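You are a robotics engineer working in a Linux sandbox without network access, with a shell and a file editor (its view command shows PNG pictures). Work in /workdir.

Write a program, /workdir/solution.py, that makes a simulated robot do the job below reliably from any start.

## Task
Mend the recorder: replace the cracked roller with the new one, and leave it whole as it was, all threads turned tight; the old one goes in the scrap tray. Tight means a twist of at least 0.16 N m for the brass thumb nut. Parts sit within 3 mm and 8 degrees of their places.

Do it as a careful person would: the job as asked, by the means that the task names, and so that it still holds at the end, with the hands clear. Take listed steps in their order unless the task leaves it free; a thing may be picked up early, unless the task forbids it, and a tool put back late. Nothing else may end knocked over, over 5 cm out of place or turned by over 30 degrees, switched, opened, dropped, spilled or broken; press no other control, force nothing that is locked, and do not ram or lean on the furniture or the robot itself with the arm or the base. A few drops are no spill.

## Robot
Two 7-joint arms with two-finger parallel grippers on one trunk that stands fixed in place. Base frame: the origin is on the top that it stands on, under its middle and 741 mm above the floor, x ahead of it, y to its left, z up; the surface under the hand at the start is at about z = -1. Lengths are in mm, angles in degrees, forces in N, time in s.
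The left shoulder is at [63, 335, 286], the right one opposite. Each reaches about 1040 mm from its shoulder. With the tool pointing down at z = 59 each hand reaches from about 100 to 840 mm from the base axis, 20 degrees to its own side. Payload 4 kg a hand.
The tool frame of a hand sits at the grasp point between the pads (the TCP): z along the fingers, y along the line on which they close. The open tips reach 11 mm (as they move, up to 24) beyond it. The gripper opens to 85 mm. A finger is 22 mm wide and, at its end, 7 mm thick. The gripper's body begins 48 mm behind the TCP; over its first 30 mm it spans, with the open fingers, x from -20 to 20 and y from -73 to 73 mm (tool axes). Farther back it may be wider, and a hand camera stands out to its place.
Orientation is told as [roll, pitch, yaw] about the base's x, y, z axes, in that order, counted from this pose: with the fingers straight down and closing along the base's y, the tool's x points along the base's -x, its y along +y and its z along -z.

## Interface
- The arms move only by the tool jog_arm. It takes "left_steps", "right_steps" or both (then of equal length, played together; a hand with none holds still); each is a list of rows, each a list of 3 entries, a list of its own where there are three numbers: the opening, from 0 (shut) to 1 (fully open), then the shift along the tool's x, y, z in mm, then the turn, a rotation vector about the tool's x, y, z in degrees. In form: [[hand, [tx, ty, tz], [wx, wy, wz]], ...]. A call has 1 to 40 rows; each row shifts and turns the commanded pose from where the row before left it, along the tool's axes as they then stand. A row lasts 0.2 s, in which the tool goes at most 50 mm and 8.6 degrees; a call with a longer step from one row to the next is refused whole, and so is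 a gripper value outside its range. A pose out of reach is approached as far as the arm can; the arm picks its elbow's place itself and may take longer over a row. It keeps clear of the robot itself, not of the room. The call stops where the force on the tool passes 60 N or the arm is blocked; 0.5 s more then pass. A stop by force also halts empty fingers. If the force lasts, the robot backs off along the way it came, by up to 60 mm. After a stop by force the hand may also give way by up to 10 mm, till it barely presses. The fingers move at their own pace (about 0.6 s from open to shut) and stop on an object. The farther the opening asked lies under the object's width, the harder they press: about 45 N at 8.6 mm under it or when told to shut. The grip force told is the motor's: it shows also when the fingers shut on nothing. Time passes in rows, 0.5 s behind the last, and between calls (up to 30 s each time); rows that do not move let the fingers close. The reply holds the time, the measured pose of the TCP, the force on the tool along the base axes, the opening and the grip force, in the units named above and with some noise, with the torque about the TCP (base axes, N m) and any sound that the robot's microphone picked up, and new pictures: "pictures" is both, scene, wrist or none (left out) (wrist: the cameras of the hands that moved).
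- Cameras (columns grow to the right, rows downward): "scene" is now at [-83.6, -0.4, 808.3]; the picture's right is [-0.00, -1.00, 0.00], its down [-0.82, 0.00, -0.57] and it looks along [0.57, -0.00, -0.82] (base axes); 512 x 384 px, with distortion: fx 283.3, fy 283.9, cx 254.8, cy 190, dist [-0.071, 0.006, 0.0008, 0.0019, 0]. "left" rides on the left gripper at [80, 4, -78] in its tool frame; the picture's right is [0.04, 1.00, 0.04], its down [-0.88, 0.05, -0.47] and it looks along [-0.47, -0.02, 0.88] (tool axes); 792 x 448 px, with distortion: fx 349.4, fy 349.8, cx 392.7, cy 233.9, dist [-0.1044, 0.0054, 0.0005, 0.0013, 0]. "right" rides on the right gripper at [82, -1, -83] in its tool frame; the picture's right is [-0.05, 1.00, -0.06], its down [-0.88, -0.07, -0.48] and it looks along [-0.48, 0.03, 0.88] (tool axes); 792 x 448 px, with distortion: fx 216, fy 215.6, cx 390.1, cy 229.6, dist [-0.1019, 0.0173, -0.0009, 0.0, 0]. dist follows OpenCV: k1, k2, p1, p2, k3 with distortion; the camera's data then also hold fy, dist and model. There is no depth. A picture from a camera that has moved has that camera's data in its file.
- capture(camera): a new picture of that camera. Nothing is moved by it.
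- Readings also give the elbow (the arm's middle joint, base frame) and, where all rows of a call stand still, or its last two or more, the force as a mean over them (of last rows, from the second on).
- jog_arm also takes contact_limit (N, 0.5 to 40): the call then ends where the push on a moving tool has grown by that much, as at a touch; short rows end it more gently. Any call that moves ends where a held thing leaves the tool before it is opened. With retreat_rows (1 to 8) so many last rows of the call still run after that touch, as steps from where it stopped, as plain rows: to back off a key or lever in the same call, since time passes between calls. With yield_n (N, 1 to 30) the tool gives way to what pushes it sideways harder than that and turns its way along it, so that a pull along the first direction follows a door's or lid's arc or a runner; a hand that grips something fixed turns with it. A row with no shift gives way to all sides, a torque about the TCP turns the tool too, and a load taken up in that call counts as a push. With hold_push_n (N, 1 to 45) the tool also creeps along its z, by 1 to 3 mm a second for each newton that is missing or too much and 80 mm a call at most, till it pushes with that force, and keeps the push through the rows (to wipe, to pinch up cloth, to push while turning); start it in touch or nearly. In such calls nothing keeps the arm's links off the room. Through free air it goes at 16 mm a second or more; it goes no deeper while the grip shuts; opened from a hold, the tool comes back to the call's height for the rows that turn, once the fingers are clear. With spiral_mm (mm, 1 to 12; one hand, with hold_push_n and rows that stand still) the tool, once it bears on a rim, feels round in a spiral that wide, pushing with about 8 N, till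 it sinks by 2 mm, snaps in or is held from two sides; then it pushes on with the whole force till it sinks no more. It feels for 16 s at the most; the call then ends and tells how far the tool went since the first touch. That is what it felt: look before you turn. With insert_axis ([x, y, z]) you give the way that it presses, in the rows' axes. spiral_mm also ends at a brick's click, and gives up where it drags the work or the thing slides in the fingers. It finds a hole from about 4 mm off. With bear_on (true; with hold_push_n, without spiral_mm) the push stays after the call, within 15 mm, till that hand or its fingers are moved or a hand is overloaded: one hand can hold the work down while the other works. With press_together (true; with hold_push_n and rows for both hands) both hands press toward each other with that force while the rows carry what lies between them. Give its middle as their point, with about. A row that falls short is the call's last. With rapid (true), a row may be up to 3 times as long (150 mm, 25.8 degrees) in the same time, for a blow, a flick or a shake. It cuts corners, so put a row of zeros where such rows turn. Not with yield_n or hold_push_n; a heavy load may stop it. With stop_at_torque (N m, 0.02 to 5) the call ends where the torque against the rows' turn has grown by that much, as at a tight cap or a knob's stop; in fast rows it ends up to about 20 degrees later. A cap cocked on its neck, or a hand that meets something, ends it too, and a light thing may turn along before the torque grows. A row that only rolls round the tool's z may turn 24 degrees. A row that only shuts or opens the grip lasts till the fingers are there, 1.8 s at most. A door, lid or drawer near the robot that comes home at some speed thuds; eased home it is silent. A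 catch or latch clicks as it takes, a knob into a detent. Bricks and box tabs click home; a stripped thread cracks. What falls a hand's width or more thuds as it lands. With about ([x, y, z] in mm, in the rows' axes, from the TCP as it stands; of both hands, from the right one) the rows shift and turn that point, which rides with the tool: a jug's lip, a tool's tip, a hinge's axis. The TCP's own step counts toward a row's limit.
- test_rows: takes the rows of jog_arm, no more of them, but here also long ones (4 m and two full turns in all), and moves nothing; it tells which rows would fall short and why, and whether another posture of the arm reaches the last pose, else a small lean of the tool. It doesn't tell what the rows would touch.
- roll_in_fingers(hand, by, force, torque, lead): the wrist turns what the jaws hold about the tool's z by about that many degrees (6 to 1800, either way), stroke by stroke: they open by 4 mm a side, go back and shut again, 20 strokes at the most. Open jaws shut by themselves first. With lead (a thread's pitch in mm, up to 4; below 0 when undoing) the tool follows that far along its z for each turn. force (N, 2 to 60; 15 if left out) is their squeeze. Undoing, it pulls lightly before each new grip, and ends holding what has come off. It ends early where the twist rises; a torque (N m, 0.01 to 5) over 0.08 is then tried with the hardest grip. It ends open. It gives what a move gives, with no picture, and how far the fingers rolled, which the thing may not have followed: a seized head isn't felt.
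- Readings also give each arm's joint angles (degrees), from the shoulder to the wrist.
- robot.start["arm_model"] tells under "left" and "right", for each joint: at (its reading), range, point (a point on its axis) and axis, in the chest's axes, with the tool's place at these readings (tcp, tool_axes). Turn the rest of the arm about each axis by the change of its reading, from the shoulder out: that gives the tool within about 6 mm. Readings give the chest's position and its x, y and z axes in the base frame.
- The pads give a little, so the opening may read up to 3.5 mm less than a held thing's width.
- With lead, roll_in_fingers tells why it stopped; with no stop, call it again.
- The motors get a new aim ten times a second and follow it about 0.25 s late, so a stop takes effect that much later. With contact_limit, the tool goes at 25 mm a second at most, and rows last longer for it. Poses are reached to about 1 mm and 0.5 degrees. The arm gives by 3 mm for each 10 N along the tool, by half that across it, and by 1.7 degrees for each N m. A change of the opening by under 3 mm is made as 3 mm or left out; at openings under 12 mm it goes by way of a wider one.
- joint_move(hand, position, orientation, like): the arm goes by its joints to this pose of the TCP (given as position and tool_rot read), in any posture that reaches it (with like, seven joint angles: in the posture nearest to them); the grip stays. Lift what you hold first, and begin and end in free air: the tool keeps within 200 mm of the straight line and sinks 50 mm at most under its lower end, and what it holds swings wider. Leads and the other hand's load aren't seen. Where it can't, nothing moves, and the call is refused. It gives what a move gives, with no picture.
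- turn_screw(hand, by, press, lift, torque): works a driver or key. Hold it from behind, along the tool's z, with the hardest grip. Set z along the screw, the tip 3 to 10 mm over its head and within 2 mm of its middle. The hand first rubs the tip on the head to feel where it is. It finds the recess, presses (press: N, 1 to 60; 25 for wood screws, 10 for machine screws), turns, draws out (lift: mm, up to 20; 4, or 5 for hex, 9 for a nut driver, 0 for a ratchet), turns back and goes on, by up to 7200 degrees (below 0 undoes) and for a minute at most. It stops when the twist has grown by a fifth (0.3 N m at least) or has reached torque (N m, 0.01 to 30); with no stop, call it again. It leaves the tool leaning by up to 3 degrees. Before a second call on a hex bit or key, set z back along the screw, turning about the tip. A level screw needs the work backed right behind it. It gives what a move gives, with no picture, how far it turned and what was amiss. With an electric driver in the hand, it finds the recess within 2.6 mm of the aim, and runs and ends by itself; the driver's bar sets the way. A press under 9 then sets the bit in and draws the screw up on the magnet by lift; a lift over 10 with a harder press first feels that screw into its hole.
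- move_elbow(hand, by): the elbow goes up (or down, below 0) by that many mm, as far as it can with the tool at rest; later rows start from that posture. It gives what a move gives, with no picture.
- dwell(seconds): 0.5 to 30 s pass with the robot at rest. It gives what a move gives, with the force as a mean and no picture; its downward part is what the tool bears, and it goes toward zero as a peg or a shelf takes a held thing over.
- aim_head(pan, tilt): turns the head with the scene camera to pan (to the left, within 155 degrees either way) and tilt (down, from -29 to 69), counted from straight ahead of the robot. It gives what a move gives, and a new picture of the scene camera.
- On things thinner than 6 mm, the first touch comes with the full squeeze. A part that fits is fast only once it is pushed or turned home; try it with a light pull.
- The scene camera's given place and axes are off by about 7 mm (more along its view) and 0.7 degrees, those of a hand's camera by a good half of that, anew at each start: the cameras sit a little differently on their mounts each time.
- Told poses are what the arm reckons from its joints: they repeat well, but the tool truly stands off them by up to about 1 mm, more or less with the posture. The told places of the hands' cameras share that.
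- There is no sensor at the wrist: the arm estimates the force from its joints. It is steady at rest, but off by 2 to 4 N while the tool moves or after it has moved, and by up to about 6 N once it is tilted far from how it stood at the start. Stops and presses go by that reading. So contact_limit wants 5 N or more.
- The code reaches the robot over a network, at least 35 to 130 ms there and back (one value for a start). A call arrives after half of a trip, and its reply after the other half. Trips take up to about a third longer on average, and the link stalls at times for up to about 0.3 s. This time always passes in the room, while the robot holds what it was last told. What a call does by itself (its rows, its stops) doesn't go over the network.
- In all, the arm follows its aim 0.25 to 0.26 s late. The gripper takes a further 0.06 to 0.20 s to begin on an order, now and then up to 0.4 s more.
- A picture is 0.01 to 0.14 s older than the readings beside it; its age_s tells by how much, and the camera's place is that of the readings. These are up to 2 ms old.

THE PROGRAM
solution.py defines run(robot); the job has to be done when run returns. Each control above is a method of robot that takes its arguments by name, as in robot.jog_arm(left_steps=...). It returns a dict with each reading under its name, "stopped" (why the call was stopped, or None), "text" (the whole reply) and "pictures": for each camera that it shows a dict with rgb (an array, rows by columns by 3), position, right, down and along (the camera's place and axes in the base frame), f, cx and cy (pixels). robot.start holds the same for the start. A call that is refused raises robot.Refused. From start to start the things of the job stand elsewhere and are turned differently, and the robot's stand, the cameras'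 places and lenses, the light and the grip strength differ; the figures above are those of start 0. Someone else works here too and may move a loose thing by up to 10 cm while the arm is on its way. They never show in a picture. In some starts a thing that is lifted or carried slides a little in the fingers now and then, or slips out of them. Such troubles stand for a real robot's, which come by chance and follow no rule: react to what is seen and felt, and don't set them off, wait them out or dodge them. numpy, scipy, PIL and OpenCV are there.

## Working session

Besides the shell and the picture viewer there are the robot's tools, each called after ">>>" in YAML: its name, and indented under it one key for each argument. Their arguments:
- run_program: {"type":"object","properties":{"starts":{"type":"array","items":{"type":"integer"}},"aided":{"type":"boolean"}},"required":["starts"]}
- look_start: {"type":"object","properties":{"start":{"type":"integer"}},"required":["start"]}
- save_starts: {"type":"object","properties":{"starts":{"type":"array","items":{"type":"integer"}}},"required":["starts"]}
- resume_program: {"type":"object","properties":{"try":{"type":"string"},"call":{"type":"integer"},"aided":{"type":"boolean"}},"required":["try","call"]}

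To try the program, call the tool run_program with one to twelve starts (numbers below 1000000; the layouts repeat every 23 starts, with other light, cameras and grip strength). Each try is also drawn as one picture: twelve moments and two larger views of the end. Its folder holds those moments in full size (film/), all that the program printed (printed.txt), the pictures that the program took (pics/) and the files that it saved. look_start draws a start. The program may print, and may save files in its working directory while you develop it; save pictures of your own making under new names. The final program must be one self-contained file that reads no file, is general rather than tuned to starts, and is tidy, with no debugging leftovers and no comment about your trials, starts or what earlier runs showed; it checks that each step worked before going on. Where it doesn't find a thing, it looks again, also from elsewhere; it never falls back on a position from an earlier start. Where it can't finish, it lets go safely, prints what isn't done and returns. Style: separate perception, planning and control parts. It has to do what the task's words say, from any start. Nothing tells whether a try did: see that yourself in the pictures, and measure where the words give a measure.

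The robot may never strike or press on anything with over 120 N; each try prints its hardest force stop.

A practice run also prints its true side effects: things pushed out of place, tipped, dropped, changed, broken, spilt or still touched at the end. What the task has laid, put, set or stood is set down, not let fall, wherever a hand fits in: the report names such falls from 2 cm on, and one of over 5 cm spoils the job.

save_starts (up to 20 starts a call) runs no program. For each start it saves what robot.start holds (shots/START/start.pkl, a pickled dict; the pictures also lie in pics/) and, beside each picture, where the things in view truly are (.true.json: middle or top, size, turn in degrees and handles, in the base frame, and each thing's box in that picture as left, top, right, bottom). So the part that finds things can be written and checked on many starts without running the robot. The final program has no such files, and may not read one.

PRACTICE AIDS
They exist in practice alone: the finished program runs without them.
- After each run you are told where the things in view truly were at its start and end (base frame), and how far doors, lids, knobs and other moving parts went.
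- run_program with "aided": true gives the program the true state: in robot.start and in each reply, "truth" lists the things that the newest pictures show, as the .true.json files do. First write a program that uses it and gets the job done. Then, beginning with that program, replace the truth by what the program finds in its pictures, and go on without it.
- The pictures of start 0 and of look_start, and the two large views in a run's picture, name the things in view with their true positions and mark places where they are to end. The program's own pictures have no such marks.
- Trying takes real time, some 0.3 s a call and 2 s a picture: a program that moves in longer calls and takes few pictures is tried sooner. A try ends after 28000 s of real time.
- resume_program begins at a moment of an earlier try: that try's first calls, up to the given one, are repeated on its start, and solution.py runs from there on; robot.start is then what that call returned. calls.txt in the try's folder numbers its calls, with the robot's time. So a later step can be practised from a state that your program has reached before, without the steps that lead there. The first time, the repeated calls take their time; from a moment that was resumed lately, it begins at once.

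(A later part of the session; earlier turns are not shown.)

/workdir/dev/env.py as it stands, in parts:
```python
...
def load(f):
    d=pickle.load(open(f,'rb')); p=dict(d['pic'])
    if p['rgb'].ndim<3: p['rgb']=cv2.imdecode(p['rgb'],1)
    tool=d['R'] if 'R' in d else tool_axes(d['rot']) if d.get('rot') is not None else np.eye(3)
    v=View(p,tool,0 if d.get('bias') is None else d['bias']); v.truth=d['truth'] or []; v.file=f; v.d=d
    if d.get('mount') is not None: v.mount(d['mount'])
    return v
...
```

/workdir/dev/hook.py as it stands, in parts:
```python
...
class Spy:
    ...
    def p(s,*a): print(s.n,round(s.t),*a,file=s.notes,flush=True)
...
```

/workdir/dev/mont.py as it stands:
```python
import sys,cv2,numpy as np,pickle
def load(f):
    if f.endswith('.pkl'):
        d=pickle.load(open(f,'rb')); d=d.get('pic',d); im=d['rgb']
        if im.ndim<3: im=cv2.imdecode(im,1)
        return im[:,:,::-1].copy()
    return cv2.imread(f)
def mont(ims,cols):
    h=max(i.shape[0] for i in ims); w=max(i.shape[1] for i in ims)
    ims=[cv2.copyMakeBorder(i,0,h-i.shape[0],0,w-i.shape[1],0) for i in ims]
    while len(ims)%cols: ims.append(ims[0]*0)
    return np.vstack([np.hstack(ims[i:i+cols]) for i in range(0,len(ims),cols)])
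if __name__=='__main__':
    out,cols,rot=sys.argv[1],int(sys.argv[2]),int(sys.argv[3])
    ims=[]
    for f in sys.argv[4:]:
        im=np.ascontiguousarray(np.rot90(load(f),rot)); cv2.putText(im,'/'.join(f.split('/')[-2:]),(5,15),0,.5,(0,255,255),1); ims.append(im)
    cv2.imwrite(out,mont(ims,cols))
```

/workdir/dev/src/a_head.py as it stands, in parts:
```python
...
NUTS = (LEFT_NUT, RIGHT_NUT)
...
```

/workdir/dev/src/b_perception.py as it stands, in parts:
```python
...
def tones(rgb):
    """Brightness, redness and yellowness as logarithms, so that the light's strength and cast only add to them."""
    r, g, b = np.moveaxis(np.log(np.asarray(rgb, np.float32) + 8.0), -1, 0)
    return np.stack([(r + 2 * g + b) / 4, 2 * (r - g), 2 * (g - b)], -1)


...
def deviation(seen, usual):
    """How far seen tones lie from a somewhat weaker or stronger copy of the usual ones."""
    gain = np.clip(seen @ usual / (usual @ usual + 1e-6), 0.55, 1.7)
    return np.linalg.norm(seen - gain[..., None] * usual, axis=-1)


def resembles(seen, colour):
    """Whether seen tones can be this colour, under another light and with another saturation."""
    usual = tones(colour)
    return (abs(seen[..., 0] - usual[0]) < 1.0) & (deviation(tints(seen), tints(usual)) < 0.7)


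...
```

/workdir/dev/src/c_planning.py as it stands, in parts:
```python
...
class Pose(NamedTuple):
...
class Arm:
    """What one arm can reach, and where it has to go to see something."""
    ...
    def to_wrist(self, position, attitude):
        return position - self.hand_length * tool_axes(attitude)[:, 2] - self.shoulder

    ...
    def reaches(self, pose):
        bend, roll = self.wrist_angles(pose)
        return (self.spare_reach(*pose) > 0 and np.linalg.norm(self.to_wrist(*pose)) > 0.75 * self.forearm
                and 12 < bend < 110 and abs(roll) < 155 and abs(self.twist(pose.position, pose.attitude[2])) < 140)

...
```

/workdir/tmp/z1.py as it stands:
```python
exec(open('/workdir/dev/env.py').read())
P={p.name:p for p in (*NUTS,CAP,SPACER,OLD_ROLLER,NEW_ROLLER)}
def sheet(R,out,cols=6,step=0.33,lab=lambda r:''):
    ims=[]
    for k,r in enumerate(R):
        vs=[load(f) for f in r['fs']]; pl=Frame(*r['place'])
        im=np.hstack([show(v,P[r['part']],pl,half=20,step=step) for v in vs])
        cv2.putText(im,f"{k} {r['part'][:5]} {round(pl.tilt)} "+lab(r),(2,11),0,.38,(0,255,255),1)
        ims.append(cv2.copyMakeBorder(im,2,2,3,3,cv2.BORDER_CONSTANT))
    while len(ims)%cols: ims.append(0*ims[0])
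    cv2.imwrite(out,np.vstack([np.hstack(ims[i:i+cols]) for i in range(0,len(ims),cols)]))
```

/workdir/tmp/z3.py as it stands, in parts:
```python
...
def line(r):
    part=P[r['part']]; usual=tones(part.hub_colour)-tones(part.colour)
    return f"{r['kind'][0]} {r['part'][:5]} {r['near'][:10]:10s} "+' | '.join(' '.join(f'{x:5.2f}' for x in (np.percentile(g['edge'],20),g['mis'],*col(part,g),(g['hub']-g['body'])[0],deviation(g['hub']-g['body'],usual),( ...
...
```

View /workdir/tmp/m.png

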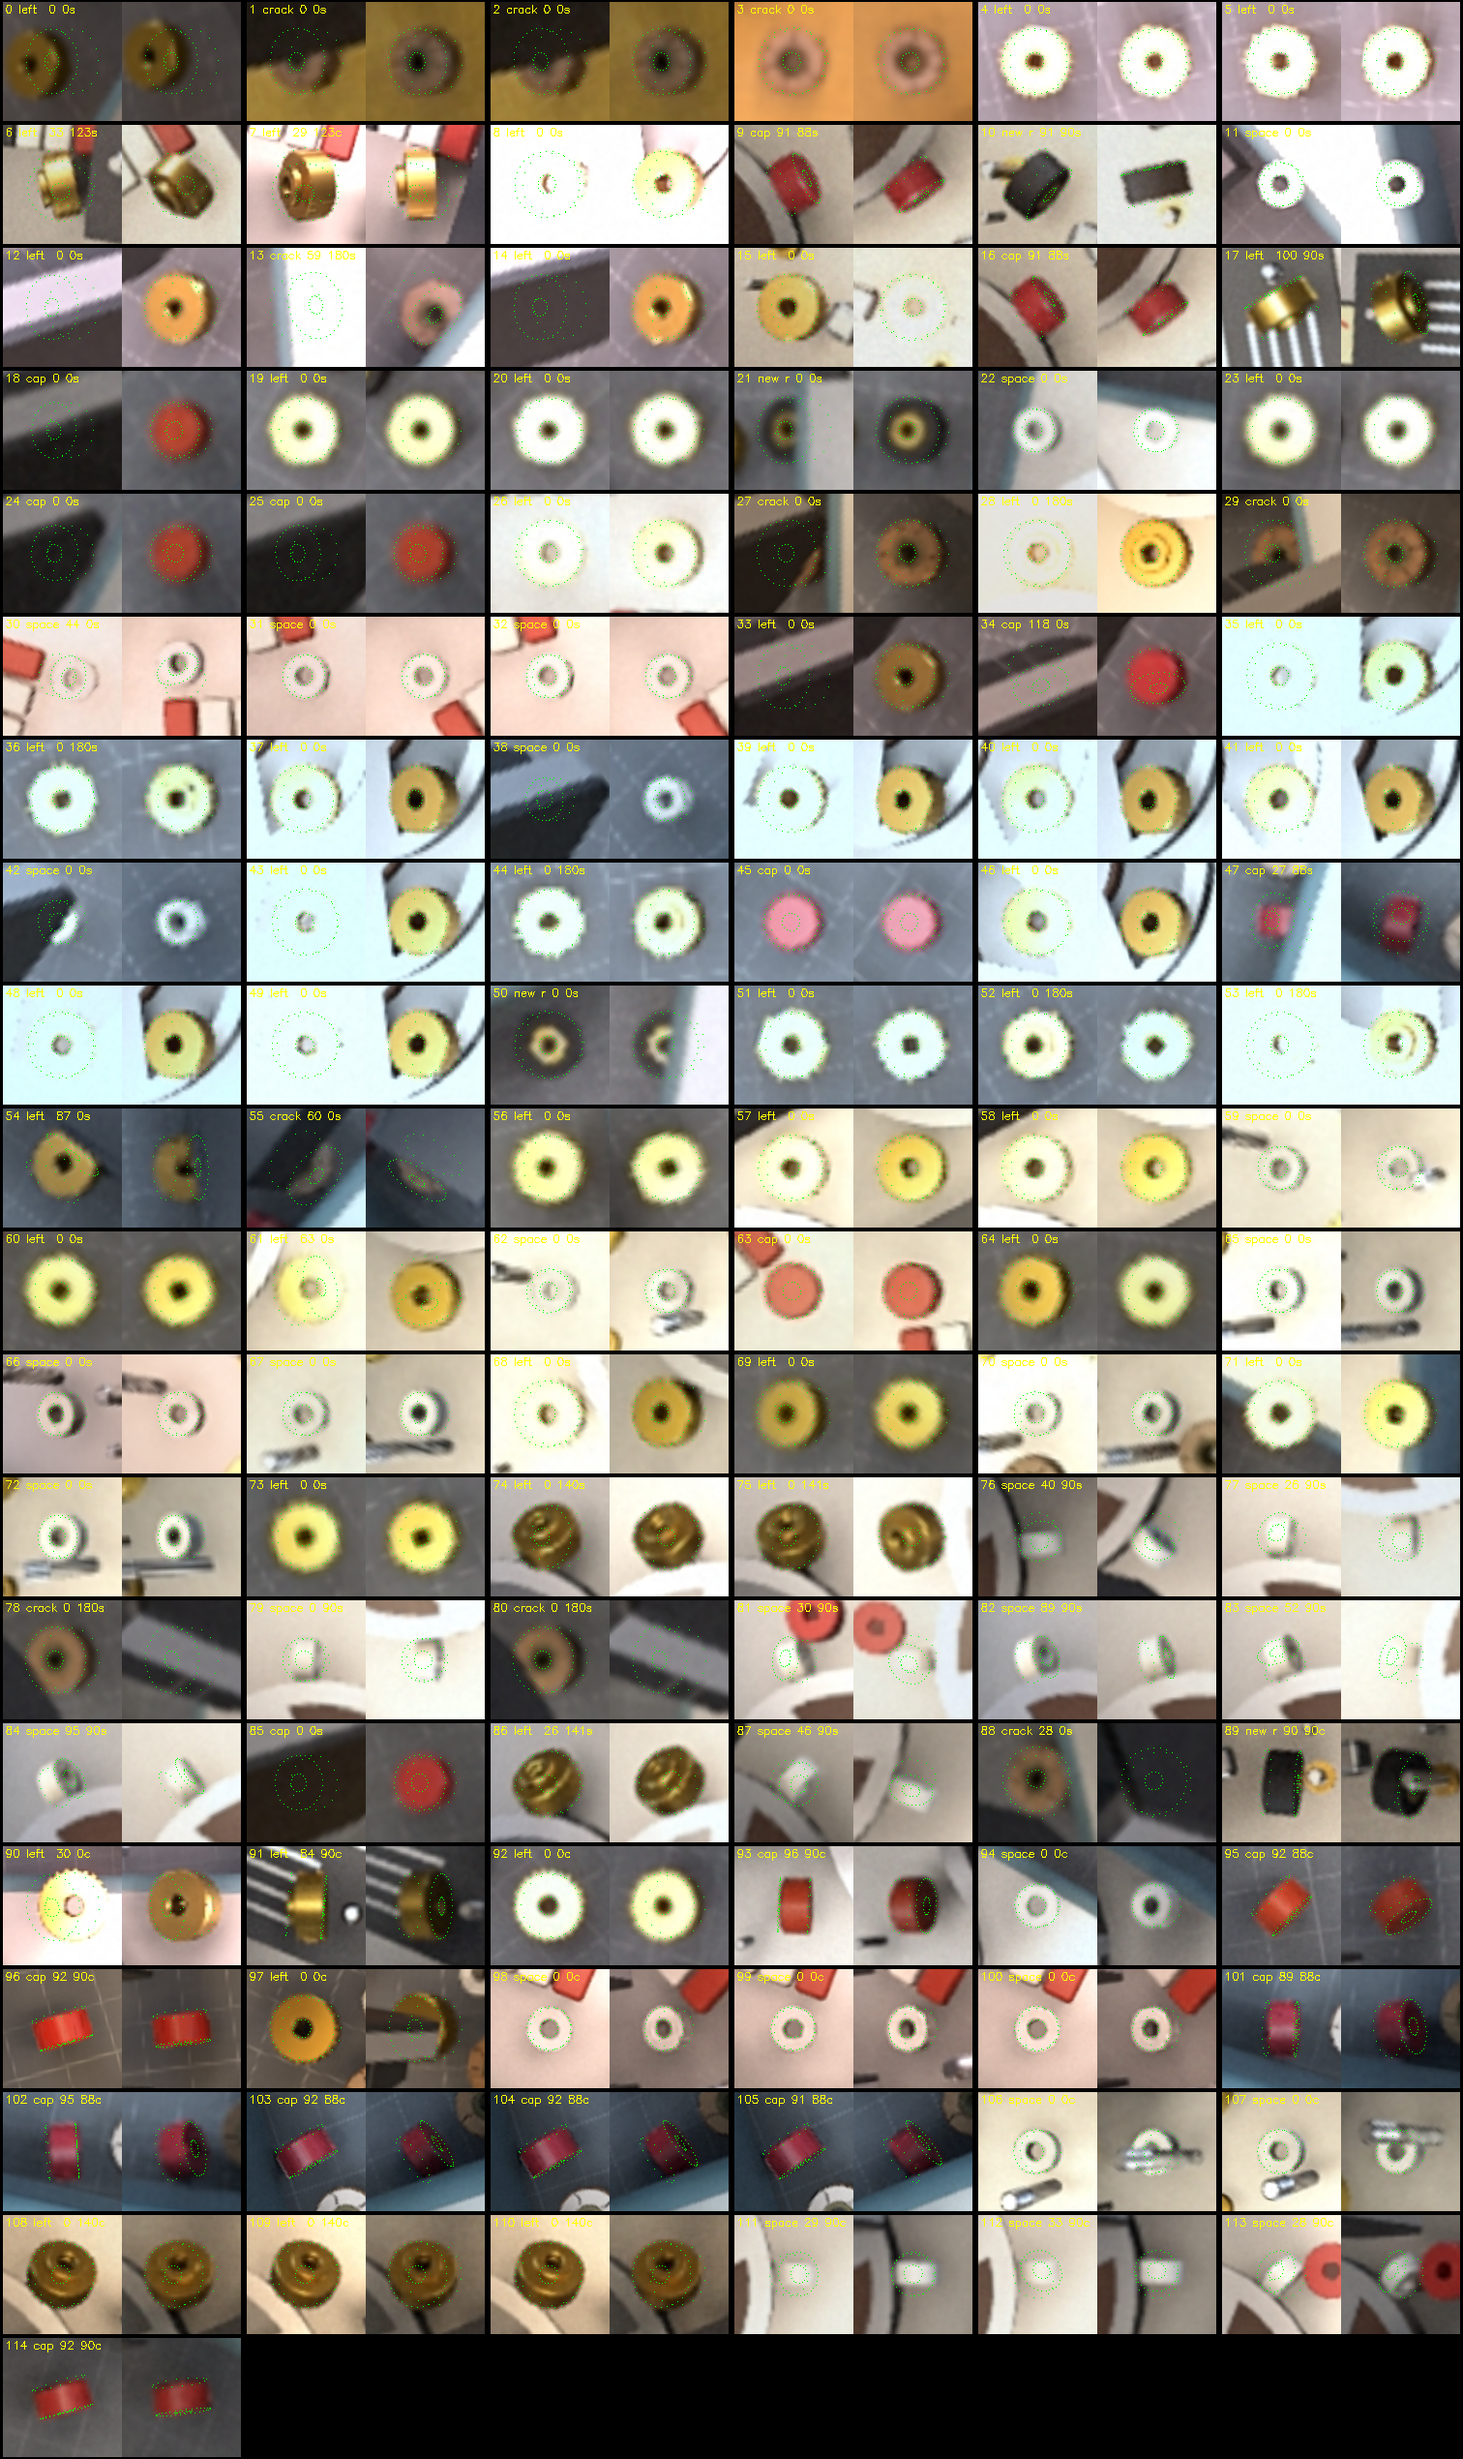

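```bash
cd /workdir && cat >> tmp/z3.py <<'E'
GLINT=(255,250,170)
def colour_ok(part,g):
    t=np.median(g['inner'],0)
    return resembles(t,part.colour) or part in NUTS and resembles(t,GLINT)
def hub_ok(part,g):
    usual=tones(part.hub_colour)-tones(part.colour); hb=g['hub']-g['body']
    return hb[0]>0.6*usual[0]-.4 and deviation(hb,usual)<1.3+np.linalg.norm(usual) or abs(g['facing'])<.6
def E(g): return np.percentile(g['edge'],20)
def bore(g): return abs(g['facing'])>.6 and (g['bore']-g['hub'])[0]<-.4
def rule(r,e1=.08,m1=.3,e2=.6,m2=.2,e0=.05):
    part=P[r['part']]; G=r['g']
    if not all(g['whole'] and E(g)>e0 and colour_ok(part,g) for g in G): return 0
    if any(bore(g) and hub_ok(part,g) and E(g)>e1 and g['mis']<m1 for g in G) : return 2
    return int(all(hub_ok(part,g) and E(g)>e2 and g['mis']<m2 for g in G))
def report(**k):
  for kind in ('search','close'):
    for ok in (True,False):
        print(kind,ok,[(p[:5],len(S),*np.bincount([rule(r,**k) for r in S],minlength=3)[1:].tolist()) for p in P if (S:=[r for r in R if r['part']==p and r['ok']==ok and r['kind']==kind])])
def uniq(S):
    seen=set(); T=[]
    for r in S:
        k=(r['fs'][0][:20],r['part'],r['kind'],tuple((r['local']/8).round()))
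        if k not in seen: seen.add(k); T.append(r)
    return T
E
python - <<'E'
exec(open('/workdir/tmp/z3.py').read())
report()
T=uniq([r for r in R if not r['ok'] and rule(r)]); T.sort(key=lambda r:(rule(r),r['part'])); print(len(T))
sheet(T,'tmp/m.png',cols=8,step=.45,lab=lambda r:str(rule(r))+r['kind'][0])
E
```

```text
search True [('left ', 391, 12, 349), ('cap', 154, 137, 3), ('space', 148, 0, 118), ('crack', 144, 0, 133), ('new r', 125, 1, 122)]
search False [('left ', 159, 1, 10), ('cap', 86, 16, 0), ('space', 154, 4, 5), ('crack', 143, 0, 9), ('new r', 143, 0, 0)]
close True [('left ', 312, 9, 290), ('cap', 142, 130, 11), ('space', 105, 0, 91), ('crack', 117, 0, 116), ('new r', 123, 1, 117)]
close False [('left ', 70, 0, 5), ('space', 244, 0, 0), ('crack', 198, 0, 1), ('new r', 202, 0, 0)]
41
```

View /workdir/tmp/m.png

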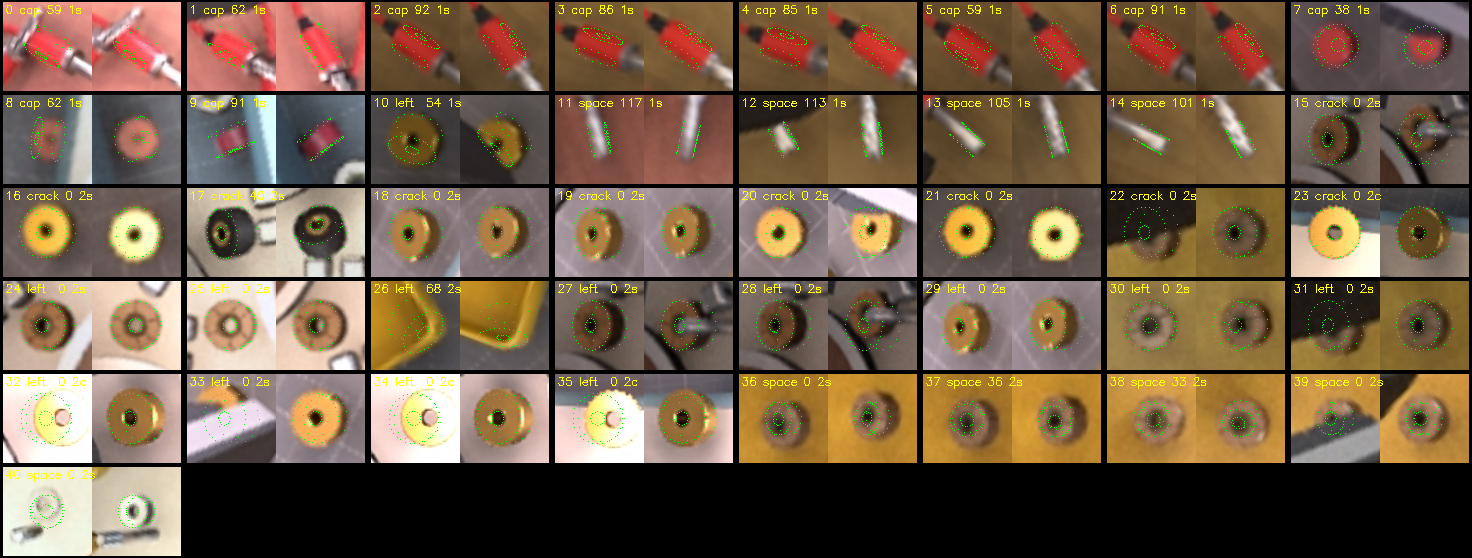

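```bash
cd /workdir && python - <<'E'
exec(open('/workdir/tmp/z3.py').read())
for r in uniq([r for r in R if not r['ok'] and rule(r) and r['kind']=='close']): print('F',line(r),round(r['err']))
T=uniq([r for r in R if r['ok'] and not rule(r) and r['kind']=='close'])
for i,r in enumerate(T): print(i,line(r)[19:],r['ttilt'],[bool(colour_ok(P[r['part']],g)) for g in r['g']])
U=uniq([r for r in R if r['ok'] and rule(r) and r['kind']=='close' and (abs(min(r['place'][3],180-r['place'][3])-min(r['ttilt'],180-r['ttilt']))>22 or r['err']>3.5)])
print(len(T),len(U))
sheet(T+U,'tmp/m.png',cols=8,step=.45,lab=lambda r:f"/{r['ttilt']} e{r['err']:.1f}")
E
```

```text
F c left              0.05  0.38  0.88  0.54 -0.09  0.73  0.09  0.99 |  0.66  0.21  0.16  0.20  0.03  0.17 -1.23  0.87 17
F c crack brass thum  1.00  0.10  0.62  0.65 -0.05  0.27 -0.60  1.00 |  0.91  0.12 -0.35  0.51  0.04  0.33 -1.01  0.88 999
F c left              0.06  0.42  0.84  0.45 -0.16  0.72  0.16  0.99 |  0.74  0.20  0.20  0.20  0.13  0.22 -1.53  0.88 17
F c left              0.05  0.33  0.81  0.54 -0.06  0.81  0.11  0.99 |  0.74  0.16  0.10  0.19  0.09  0.19 -1.67  0.88 17
0  0.61  0.26  0.15  0.17 -0.14  0.55 -0.20  0.88 |  0.14  0.32  0.54  0.39 -0.17  1.13 -0.04  0.77 123 [True, True]
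1  0.04  0.14  0.01  0.14  0.13  0.87 -0.05  0.60 |  0.14  0.15 -0.28  0.17 -0.08  0.94  0.01  0.76 90 [True, True]
2  0.02  0.34  0.80  0.66  0.08  0.87  0.01  0.80 |  0.61  0.21 -0.36  0.19 -0.06  0.12  0.43  0.52 0 [True, True]
3  1.13  0.24  2.06  0.09 -0.52  0.69  1.11 -0.00 |  1.24  0.13 -1.45  0.04 -0.04  0.15  1.02 -0.37 90 [True, True]
4  0.05  0.05  0.30  0.01 -0.05  0.07 -0.39  1.00 |  0.33  0.05  0.03  0.04  0.09  0.11 -1.17  0.88 0 [True, True]
5  1.00  0.05  0.33  0.42  1.17  0.85 -0.34  0.99 |  0.64  0.31  0.57  0.25  0.62  0.26 -0.91  0.88 180 [True, True]
6  1.01  0.05  0.43  0.41  1.16  0.88 -0.37  0.99 |  0.62  0.33  0.37  0.25  0.55  0.21 -0.65  0.88 180 [True, True]
7  0.71  0.05  0.87  0.59 -0.62  0.64 -0.71  1.00 |  0.60  0.08 -0.36  0.26 -0.33  0.26 -0.39  0.92 0 [True, True]
8 .05  0.21  0.12  0.36 -0.09  2.10  0.33  0.00 |  0.90  0.13 -0.03  0.39 -0.16  1.08  0.02 -0.35 88 [True, True]
9  0.08  0.41  0.21  0.06  0.08  0.10 -0.73  0.97 |  0.12  0.34  0.04  0.05 -0.02  0.02 -0.53  0.89 0 [True, True]
10  0.11  0.38  0.23  0.06 -0.03  0.05 -0.64  0.97 |  0.15  0.34  0.07  0.07  0.01  0.02 -0.88  0.90 0 [True, True]
11  0.03  0.22 -0.06  0.03  0.11  0.13  0.15  0.90 |  0.05  0.19 -0.54  0.00  0.48  0.49  0.26  1.00 90 [True, True]
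12  0.02  0.16  0.01  0.04  0.10  0.14  0.11  0.86 |  0.06  0.19 -0.51  0.00  0.48  0.49  0.24  0.94 90 [True, True]
13  0.04  0.10  0.06  0.00  0.10  0.10  0.18  0.80 |  0.22  0.04 -0.39  0.00  0.49  0.49  0.16  0.55 90 [True, True]
14 17
```

View /workdir/tmp/m.png

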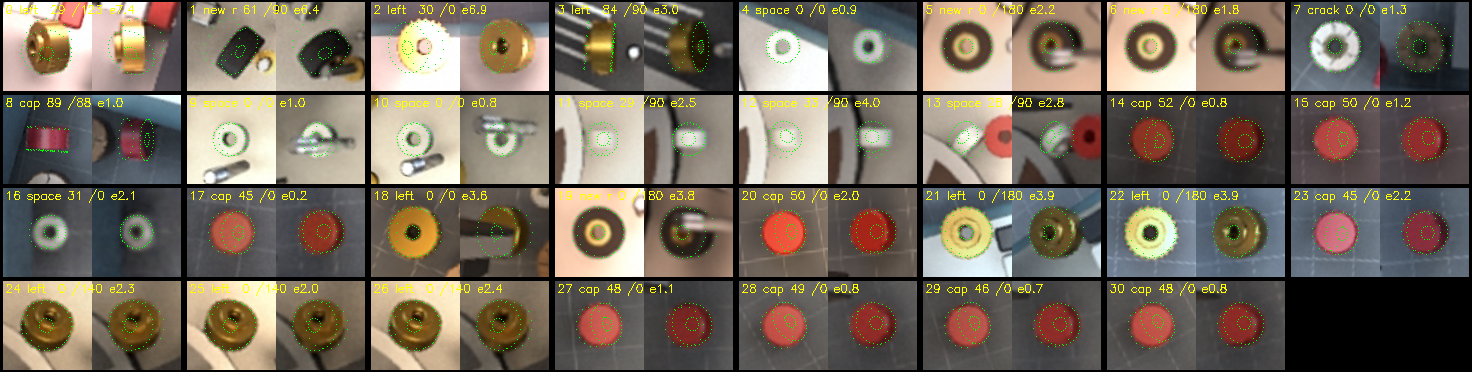

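```bash
cd /workdir && cat >> tmp/z3.py <<'E'
def E(g): return np.percentile(g['edge'],20)/(g['rms']/np.sqrt(g['mis'])+.05)
def bore(g,f=.45): return abs(g['facing'])>f and (g['bore']-g['hub'])[0]<-.3
def rule(r,e0=.25,e1=.4,m1=.35,e2=.9,m2=.25,f=.45):
    part=P[r['part']]; G=r['g']
    if not all(g['whole'] and E(g)>e0 and colour_ok(part,g) for g in G): return 0
    if any(bore(g,f) and hub_ok(part,g) and E(g)>e1 and g['mis']<m1 for g in G) : return 2
    return int(all(hub_ok(part,g) and E(g)>e2 and g['mis']<m2 for g in G))
R=[r for r in R if r['ok'] or not(r['err']<25 or r['near'] in TN.values())]
E
python - <<'E'
exec(open('/workdir/tmp/z3.py').read())
for name,S in (('spacer deck',[r for r in R if r['ok'] and r['part']=='spacer' and r['local'][2]>-60 and r['ttilt']<10]),('lying',[r for r in R if r['ok'] and 60<r['ttilt']<120 and 60<r['place'][3]<120]),('cap',[r for r in R if r['ok'] and r['part']=='cap']),('routine',[r for r in R if r['ok'] and r['kind']=='close' and r['local'][2]<-80]),('neg',[r for r in R if not r['ok'] and all(colour_ok(P[r['part']],g) for g in r['g'])])):
    e=np.array([[E(g) for g in r['g']] for r in S]); print(name,len(S),np.percentile(e.min(1),[0,5,25,50,75,90,95,100]),np.percentile(e.max(1),[0,5,25,50,75,90,95,100]))
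for k in (dict(),dict(e0=.2,e1=.3,e2=.7),dict(e0=.2,e1=.3,e2=.8,f=.6)): print(k); report(**k)
E
```

```text
spacer deck 56 [0.01 0.08 0.21 0.39 0.49 0.55 0.58 0.63] [0.02 0.14 0.41 0.61 0.82 0.9  1.   1.21]
lying 83 [0.05 0.08 1.29 1.39 1.53 1.59 1.61 1.63] [0.14 0.4  1.43 1.52 1.64 1.67 1.69 1.7 ]
cap 296 [0.02 1.2  1.51 1.61 1.67 1.7  1.72 1.77] [0.4  1.44 1.6  1.68 1.72 1.77 1.8  1.9 ]
routine 594 [0.08 0.43 0.78 1.14 1.33 1.6  1.68 1.77] [0.51 0.82 1.24 1.42 1.57 1.69 1.73 1.9 ]
neg 991 [0.01 0.04 0.06 0.1  0.2  0.38 0.5  1.4 ] [0.01 0.05 0.1  0.18 0.37 0.57 0.79 1.67]
{}
search True [('left ', 391, 12, 345), ('cap', 154, 137, 3), ('space', 148, 0, 110), ('crack', 144, 1, 133), ('new r', 125, 1, 120)]
search False [('left ', 131, 0, 2), ('cap', 65, 12, 0), ('space', 146, 5, 3), ('crack', 121, 0, 2), ('new r', 132, 0, 0)]
close True [('left ', 312, 16, 276), ('cap', 142, 126, 15), ('space', 105, 0, 90), ('crack', 117, 0, 117), ('new r', 123, 1, 121)]
close False [('left ', 55, 0, 0), ('space', 240, 0, 0), ('crack', 195, 0, 0), ('new r', 200, 0, 0)]
{'e0': 0.2, 'e1': 0.3, 'e2': 0.7}
search True [('left ', 391, 12, 347), ('cap', 154, 137, 3), ('space', 148, 1, 116), ('crack', 144, 1, 133), ('new r', 125, 1, 121)]
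search False [('left ', 131, 0, 2), ('cap', 65, 12, 0), ('space', 146, 9, 6), ('crack', 121, 0, 2), ('new r', 132, 0, 0)]
close True [('left ', 312, 16, 280), ('cap', 142, 127, 15), ('space', 105, 0, 94), ('crack', 117, 0, 117), ('new r', 123, 1, 121)]
close False [('left ', 55, 0, 0), ('space', 240, 0, 0), ('crack', 195, 0, 0), ('new r', 200, 0, 0)]
{'e0': 0.2, 'e1': 0.3, 'e2': 0.8, 'f': 0.6}
search True [('left ', 391, 13, 346), ('cap', 154, 137, 3), ('space', 148, 0, 116), ('crack', 144, 2, 132), ('new r', 125, 1, 121)]
search False [('left ', 131, 0, 2), ('cap', 65, 12, 0), ('space', 146, 8, 6), ('crack', 121, 0, 1), ('new r', 132, 0, 0)]
close True [('left ', 312, 16, 280), ('cap', 142, 131, 11), ('space', 105, 0, 94), ('crack', 117, 0, 117), ('new r', 123, 1, 121)]
close False [('left ', 55, 0, 0), ('space', 240, 0, 0), ('crack', 195, 0, 0), ('new r', 200, 0, 0)]
```

```bash
cd /workdir && cat >> tmp/z3.py <<'E'
def rule(r,e0=.2,e1=.35,m1=.35,e2=1.1,f=.5):
    part=P[r['part']]; G=r['g']
    if not all(g['whole'] and E(g)>e0 and colour_ok(part,g) for g in G): return 0
    return int(any(hub_ok(part,g) and E(g)>(e1 if bore(g,f) else e2) and g['mis']<m1 for g in G))
E
python - <<'E'
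exec(open('/workdir/tmp/z3.py').read())
for k in (dict(),dict(e2=1.3)): print(k); report(**k)
for r in uniq([r for r in R if r['ok'] and r['kind']=='close' and r['local'][2]<-80 and min(E(g) for g in r['g'])<.4]): print(r['fs'][0][5:24],r['part'],np.round([E(g) for g in r['g']],2),r['local'].round())
E
cat dev/ed.py
```

```text
{}
search True [('left ', 391, 364, 0), ('cap', 154, 140, 0), ('space', 148, 116, 0), ('crack', 144, 134, 0), ('new r', 125, 122, 0)]
search False [('left ', 131, 2, 0), ('cap', 65, 12, 0), ('space', 146, 12, 0), ('crack', 121, 5, 0), ('new r', 132, 1, 0)]
close True [('left ', 312, 296, 0), ('cap', 142, 142, 0), ('space', 105, 92, 0), ('crack', 117, 117, 0), ('new r', 123, 122, 0)]
close False [('left ', 55, 0, 0), ('space', 240, 0, 0), ('crack', 195, 0, 0), ('new r', 200, 0, 0)]
{'e2': 1.3}
search True [('left ', 391, 363, 0), ('cap', 154, 139, 0), ('space', 148, 116, 0), ('crack', 144, 134, 0), ('new r', 125, 122, 0)]
search False [('left ', 131, 2, 0), ('cap', 65, 8, 0), ('space', 146, 10, 0), ('crack', 121, 3, 0), ('new r', 132, 1, 0)]
close True [('left ', 312, 292, 0), ('cap', 142, 141, 0), ('space', 105, 92, 0), ('crack', 117, 117, 0), ('new r', 123, 122, 0)]
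close False [('left ', 55, 0, 0), ('space', 240, 0, 0), ('crack', 195, 0, 0), ('new r', 200, 0, 0)]
035_start14/v0103_r new roller [0.38 0.57] [-182.  -80. -101.]
035_start4/v0368_ri new roller [0.38 0.85] [-183.   17. -104.]
035_start5/v0114_ri new roller [0.39 0.54] [-170.  -39. -104.]
035_start5/v0445_ri new roller [0.37 0.51] [-170.  -39. -104.]
037_start46/v0074_r new roller [0.38 0.81] [-169. -104. -104.]
038_start16/v0549_l spacer [1.6  0.32] [ 245.  -45. -106.]
038_start16/v1020_r new roller [0.64 0.32] [-180.  -25. -104.]
038_start16/v1053_l spacer [1.6  0.31] [ 245.  -44. -106.]
038_start16/v1085_l spacer [1.64 0.35] [ 233.  -42. -106.]
038_start16/v1276_l spacer [1.67 0.26] [ 246.  -45. -106.]
038_start16/v1363_l spacer [1.6  0.33] [ 245.  -45. -106.]
038_start49/v1012_l left nut [1.58 0.18] [ 202.  -53. -102.]
038_start49/v1119_l left nut [1.56 0.13] [ 202.  -53. -102.]
038_start56/v1588_r new roller [0.35 0.92] [-154.  -34. -104.]
038_start58/v0917_r new roller [0.31 1.04] [-215.  -16. -104.]
def sub(p,*pairs):
    p='/workdir/dev/src/'+p; s=open(p).read()
    for a,b in zip(pairs[::2],pairs[1::2]):
        assert s.count(a)==1,(s.count(a),a); s=s.replace(a,b)
    open(p,'w').write(s)
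```

```bash
cd /workdir && grep "cover" runs/038_start*/drops.txt | cut -c10-190; grep -h -B1 "SETBACK Slip" runs/03[0-8]_start*/notes.txt | grep -v "step>\|>step$" | grep -B1 "Slip" | grep -v "^--" | cut -c1-120 | paste - - | awk '{print substr($0,1,60), substr($0,length($0)-50)}' | head -30
```

```text
start16/drops.txt: 1791 cover t0/0 @ [ 44  13 -11] 12 d 28 LOST 1833 r cannot be placed again 
start47/drops.txt: 1957 cover t0/0 @ [-213  -67  -91] 0 d 29 t0/0 t0/0 HELD [-0.3 -0.1  0.9] 0 
start47/drops.txt: 2027 cover t0/0 @ [-221  -81  -91] 0 d 37 t0/0 t0/0 HELD [ 0.1 -0.2  1.1] 0 
start49/drops.txt: 2040 cover t0/0 @ [52 10 -8] 11 d 21 LOST 2079 r cannot be placed again 
start56/drops.txt: 1912 cover t0/0 @ [225 -22 -80] 90 d 80 LOST 1968 er is nowhere to be seen 
start58/drops.txt: 1581 cover t0/0 @ [296 -38 -89] 180 d 133 LOST 1638 er is nowhere to be seen 
start66/drops.txt: 1888 cover t0/0 @ [126  14 -20] 0 d 44 LOST 1921 corder is not to be seen 
419 787   ! fit>put_on>travel>move stopped in row 13 (right  e fingers') persist>fit>put_on>travel>move>jog>note
445 762   ! fit>put_on>travel>move stopped in row 7 (left ha e fingers') persist>fit>put_on>travel>move>jog>note
208 388   ! unscrew>park>set_down>travel>move stopped in row  persist>unscrew>park>set_down>travel>move>jog>note
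363 620   ! scrap>set_down>travel>move stopped in row 5 (lef ngers') persist>scrap>set_down>travel>move>jog>note
213 432   ! unscrew>park>set_down>travel>rise_to stopped in  unscrew>park>set_down>travel>rise_to>shift>jog>note
408 698   ! free_hands>lift>feel_to stopped in row 12 (left  rs') persist>free_hands>lift>feel_to>shift>jog>note
207 410   ! unscrew>park>set_down>feel_to stopped in row 3 ( ersist>unscrew>park>set_down>feel_to>shift>jog>note
382 664   ! take_off>park>set_down>travel>move stopped in ro persist>take_off>park>set_down>travel>move>jog>note
```

```bash
cd /workdir && grep -n "SETBACK" runs/038_start53/notes.txt | cut -c1-170 | head -5; n=$(grep "SETBACK.*fell" runs/038_start53/notes.txt | head -1 | cut -d' ' -f1); awk -v n=$n '$1>=n-4 && $1<=n+7' runs/038_start53/trace.txt | sed 's/ F \[[^]]*\]//' | cut -c1-330; grep "recorder \[" runs/038_start53/notes.txt | cut -c1-80
```

```text
23:238 436 SETBACK Slip('it slipped out of the fingers') persist>step
36:329 559 SETBACK Slip('it slipped out of the fingers') persist>step
62:514 822 SETBACK Slip('it slipped out of the fingers') persist>step
70:553 884 SETBACK Setback('the fingers cannot get at it') persist>step>fetch>pick_up>take_hold
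78:593 943 SETBACK Setback('the fingers cannot get at it') persist>step>fetch>pick_up>take_hold
937 1427.7 drops>cycle>step>fetch>pick_up>take_hold>held>snap>look capture {'camera': 'left'}
938 1430.1 drops>cycle>step>fetch>pick_up>lift>feel_to l [465.3, 339.6, 71.9] [0.2, 0.0, 121.2] T -0.11 w 24.0 35.3 q [-28, 39, -38, 112, 36, 42, 27] ez 614 
939 1431.3 drops>cycle>step>fetch>park>set_down>travel>rise_to l [466.1, 339.4, 188.0] [0.1, 0.0, 121.1] T -0.12 w 24.0 35.6 q [-35, 29, -48, 103, 25, 59, 36] ez 656 
940 1434.4 drops>cycle>step>fetch>park>set_down>travel>move l [357.3, 365.7, 186.4] [-0.1, 26.8, 170.6] T 0.13 w 24.0 35.5 q [-93, -8, -64, 143, -54, 28, 84] ez 702 
941 1435.5 drops>cycle>step>fetch>park>set_down>travel>move l [358.0, 365.6, 172.1] [0.0, 26.3, 171.1] T 0.26 w 24.0 35.7 q [-94, 1, -73, 145, -46, 17, 72] ez 707 ['left hand out of reach, approached as far as the arm can: row 1 (row 1: joint 4 at its end (1 is at the shoulder); short by 25.0 mm and 0.0 ']
942 1437.6 drops>cycle>free_hands>lift>feel_to l [357.4, 365.9, 201.5] [-0.1, 26.4, 171.1] T 0.32 w 24.0 35.3 q [-96, -14, -60, 141, -54, 38, 84] ez 692 
943 1438.6 drops>cycle>free_hands>park>set_down>travel>move l [357.1, 364.5, 186.3] [0.0, 26.9, 170.6] T 0.57 w 24.0 35.9 q [-96, -9, -66, 143, -56, 30, 86] ez 701 
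944 1439.9 drops>cycle>free_hands>park>set_down>travel>move l [357.6, 365.5, 172.6] [0.2, 26.9, 170.6] T 0.39 w 24.0 35.0 q [-102, 2, -81, 145, -46, 16, 74] ez 706 ['left hand out of reach, approached as far as the arm can: row 1 (row 1: joint 4 at its end (1 is at the shoulder); short by 25.0 mm and 0.0 ']
945 1442.1 drops>cycle>free_hands>lift>feel_to l [358.3, 365.7, 202.1] [0.1, 26.9, 170.5] T 0.12 w 23.7 34.9 q [-97, -14, -60, 141, -55, 39, 87] ez 692 
946 1443.1 drops>cycle>free_hands>park>set_down>travel>move l [357.3, 365.6, 186.9] [0.2, 26.8, 171.1] T 0.14 w 23.7 35.8 q [-100, -10, -67, 143, -57, 32, 88] ez 699 
947 1444.7 drops>cycle>free_hands>park>set_down>travel>move l [358.1, 365.7, 168.4] [0.1, 26.3, 170.9] T 0.37 w 23.7 35.3 q [-121, -12, -86, 145, -65, 32, 98] ez 697 ['left hand out of reach, approached as far as the arm can: row 1 (row 1: joint 4 at its end (1 is at the shoulder); short by 21.0 mm and 0.0 ']
948 1446.9 drops>cycle>free_hands>lift>feel_to l [358.5, 366.0, 198.2] [0.0, 26.3, 170.8] T 0.31 w 23.7 35.3 q [-104, -17, -65, 141, -58, 42, 90] ez 686 
31 50 recorder [549.25 162.4  122.7 ] 102.31 1.037 (array([548., 161., 122.]), 1
```

```bash
cd /workdir && python - <<'E'
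exec(open('/workdir/dev/env.py').read())
s=pickle.load(open(sorted(glob.glob('shots/*/start.pkl'))[0],'rb'))
a=Arm(s['arm_model']['left'],np.array(s['chest position']),np.array([80,0,-80.]),0)
print(a.upper_arm,a.forearm,a.hand_length,.75*a.forearm)
for p,t in (([358.0, 365.6, 172.1],[0.0, 26.3, 171.1]),([357.3, 365.7, 186.4],[-0.1, 26.8, 170.6]),([358.0, 365.6, 122.1],[0.0, 26.3, 171.1]),([465.3, 339.6, 71.9],[0,0,120]),([358.0, 365.6, 30],[0.0, 0, 171.1])): print(np.linalg.norm(a.to_wrist(np.array(p),t)),a.reaches(Pose(np.array(p),t)))
E
sed -n '/^9[23][0-9] /p' runs/038_start53/notes.txt | cut -c1-150
```

```text
420.75581992409803 314.3977417221695 309.50027463638867 235.7983062916271
234.47860749721914 False
242.10464634997123 True
202.76572129600186 False
413.6061803885741 True
301.5158527193824 True
922 1411 close cracked roller (array([185., -43., -98.]), 49) ('true', array([ 0.67,  1.07, -0.01]), 131) 1
927 1417 close cracked roller (array([185., -43., -98.]), 49) ('true', array([0.73, 1.14, 0.34]), 131) 1
937 1428 picked cracked roller l w 24.0 [-0.31 -0.   21.06] -49 (array([0.6 , 0.8 , 0.34]), 131)
```

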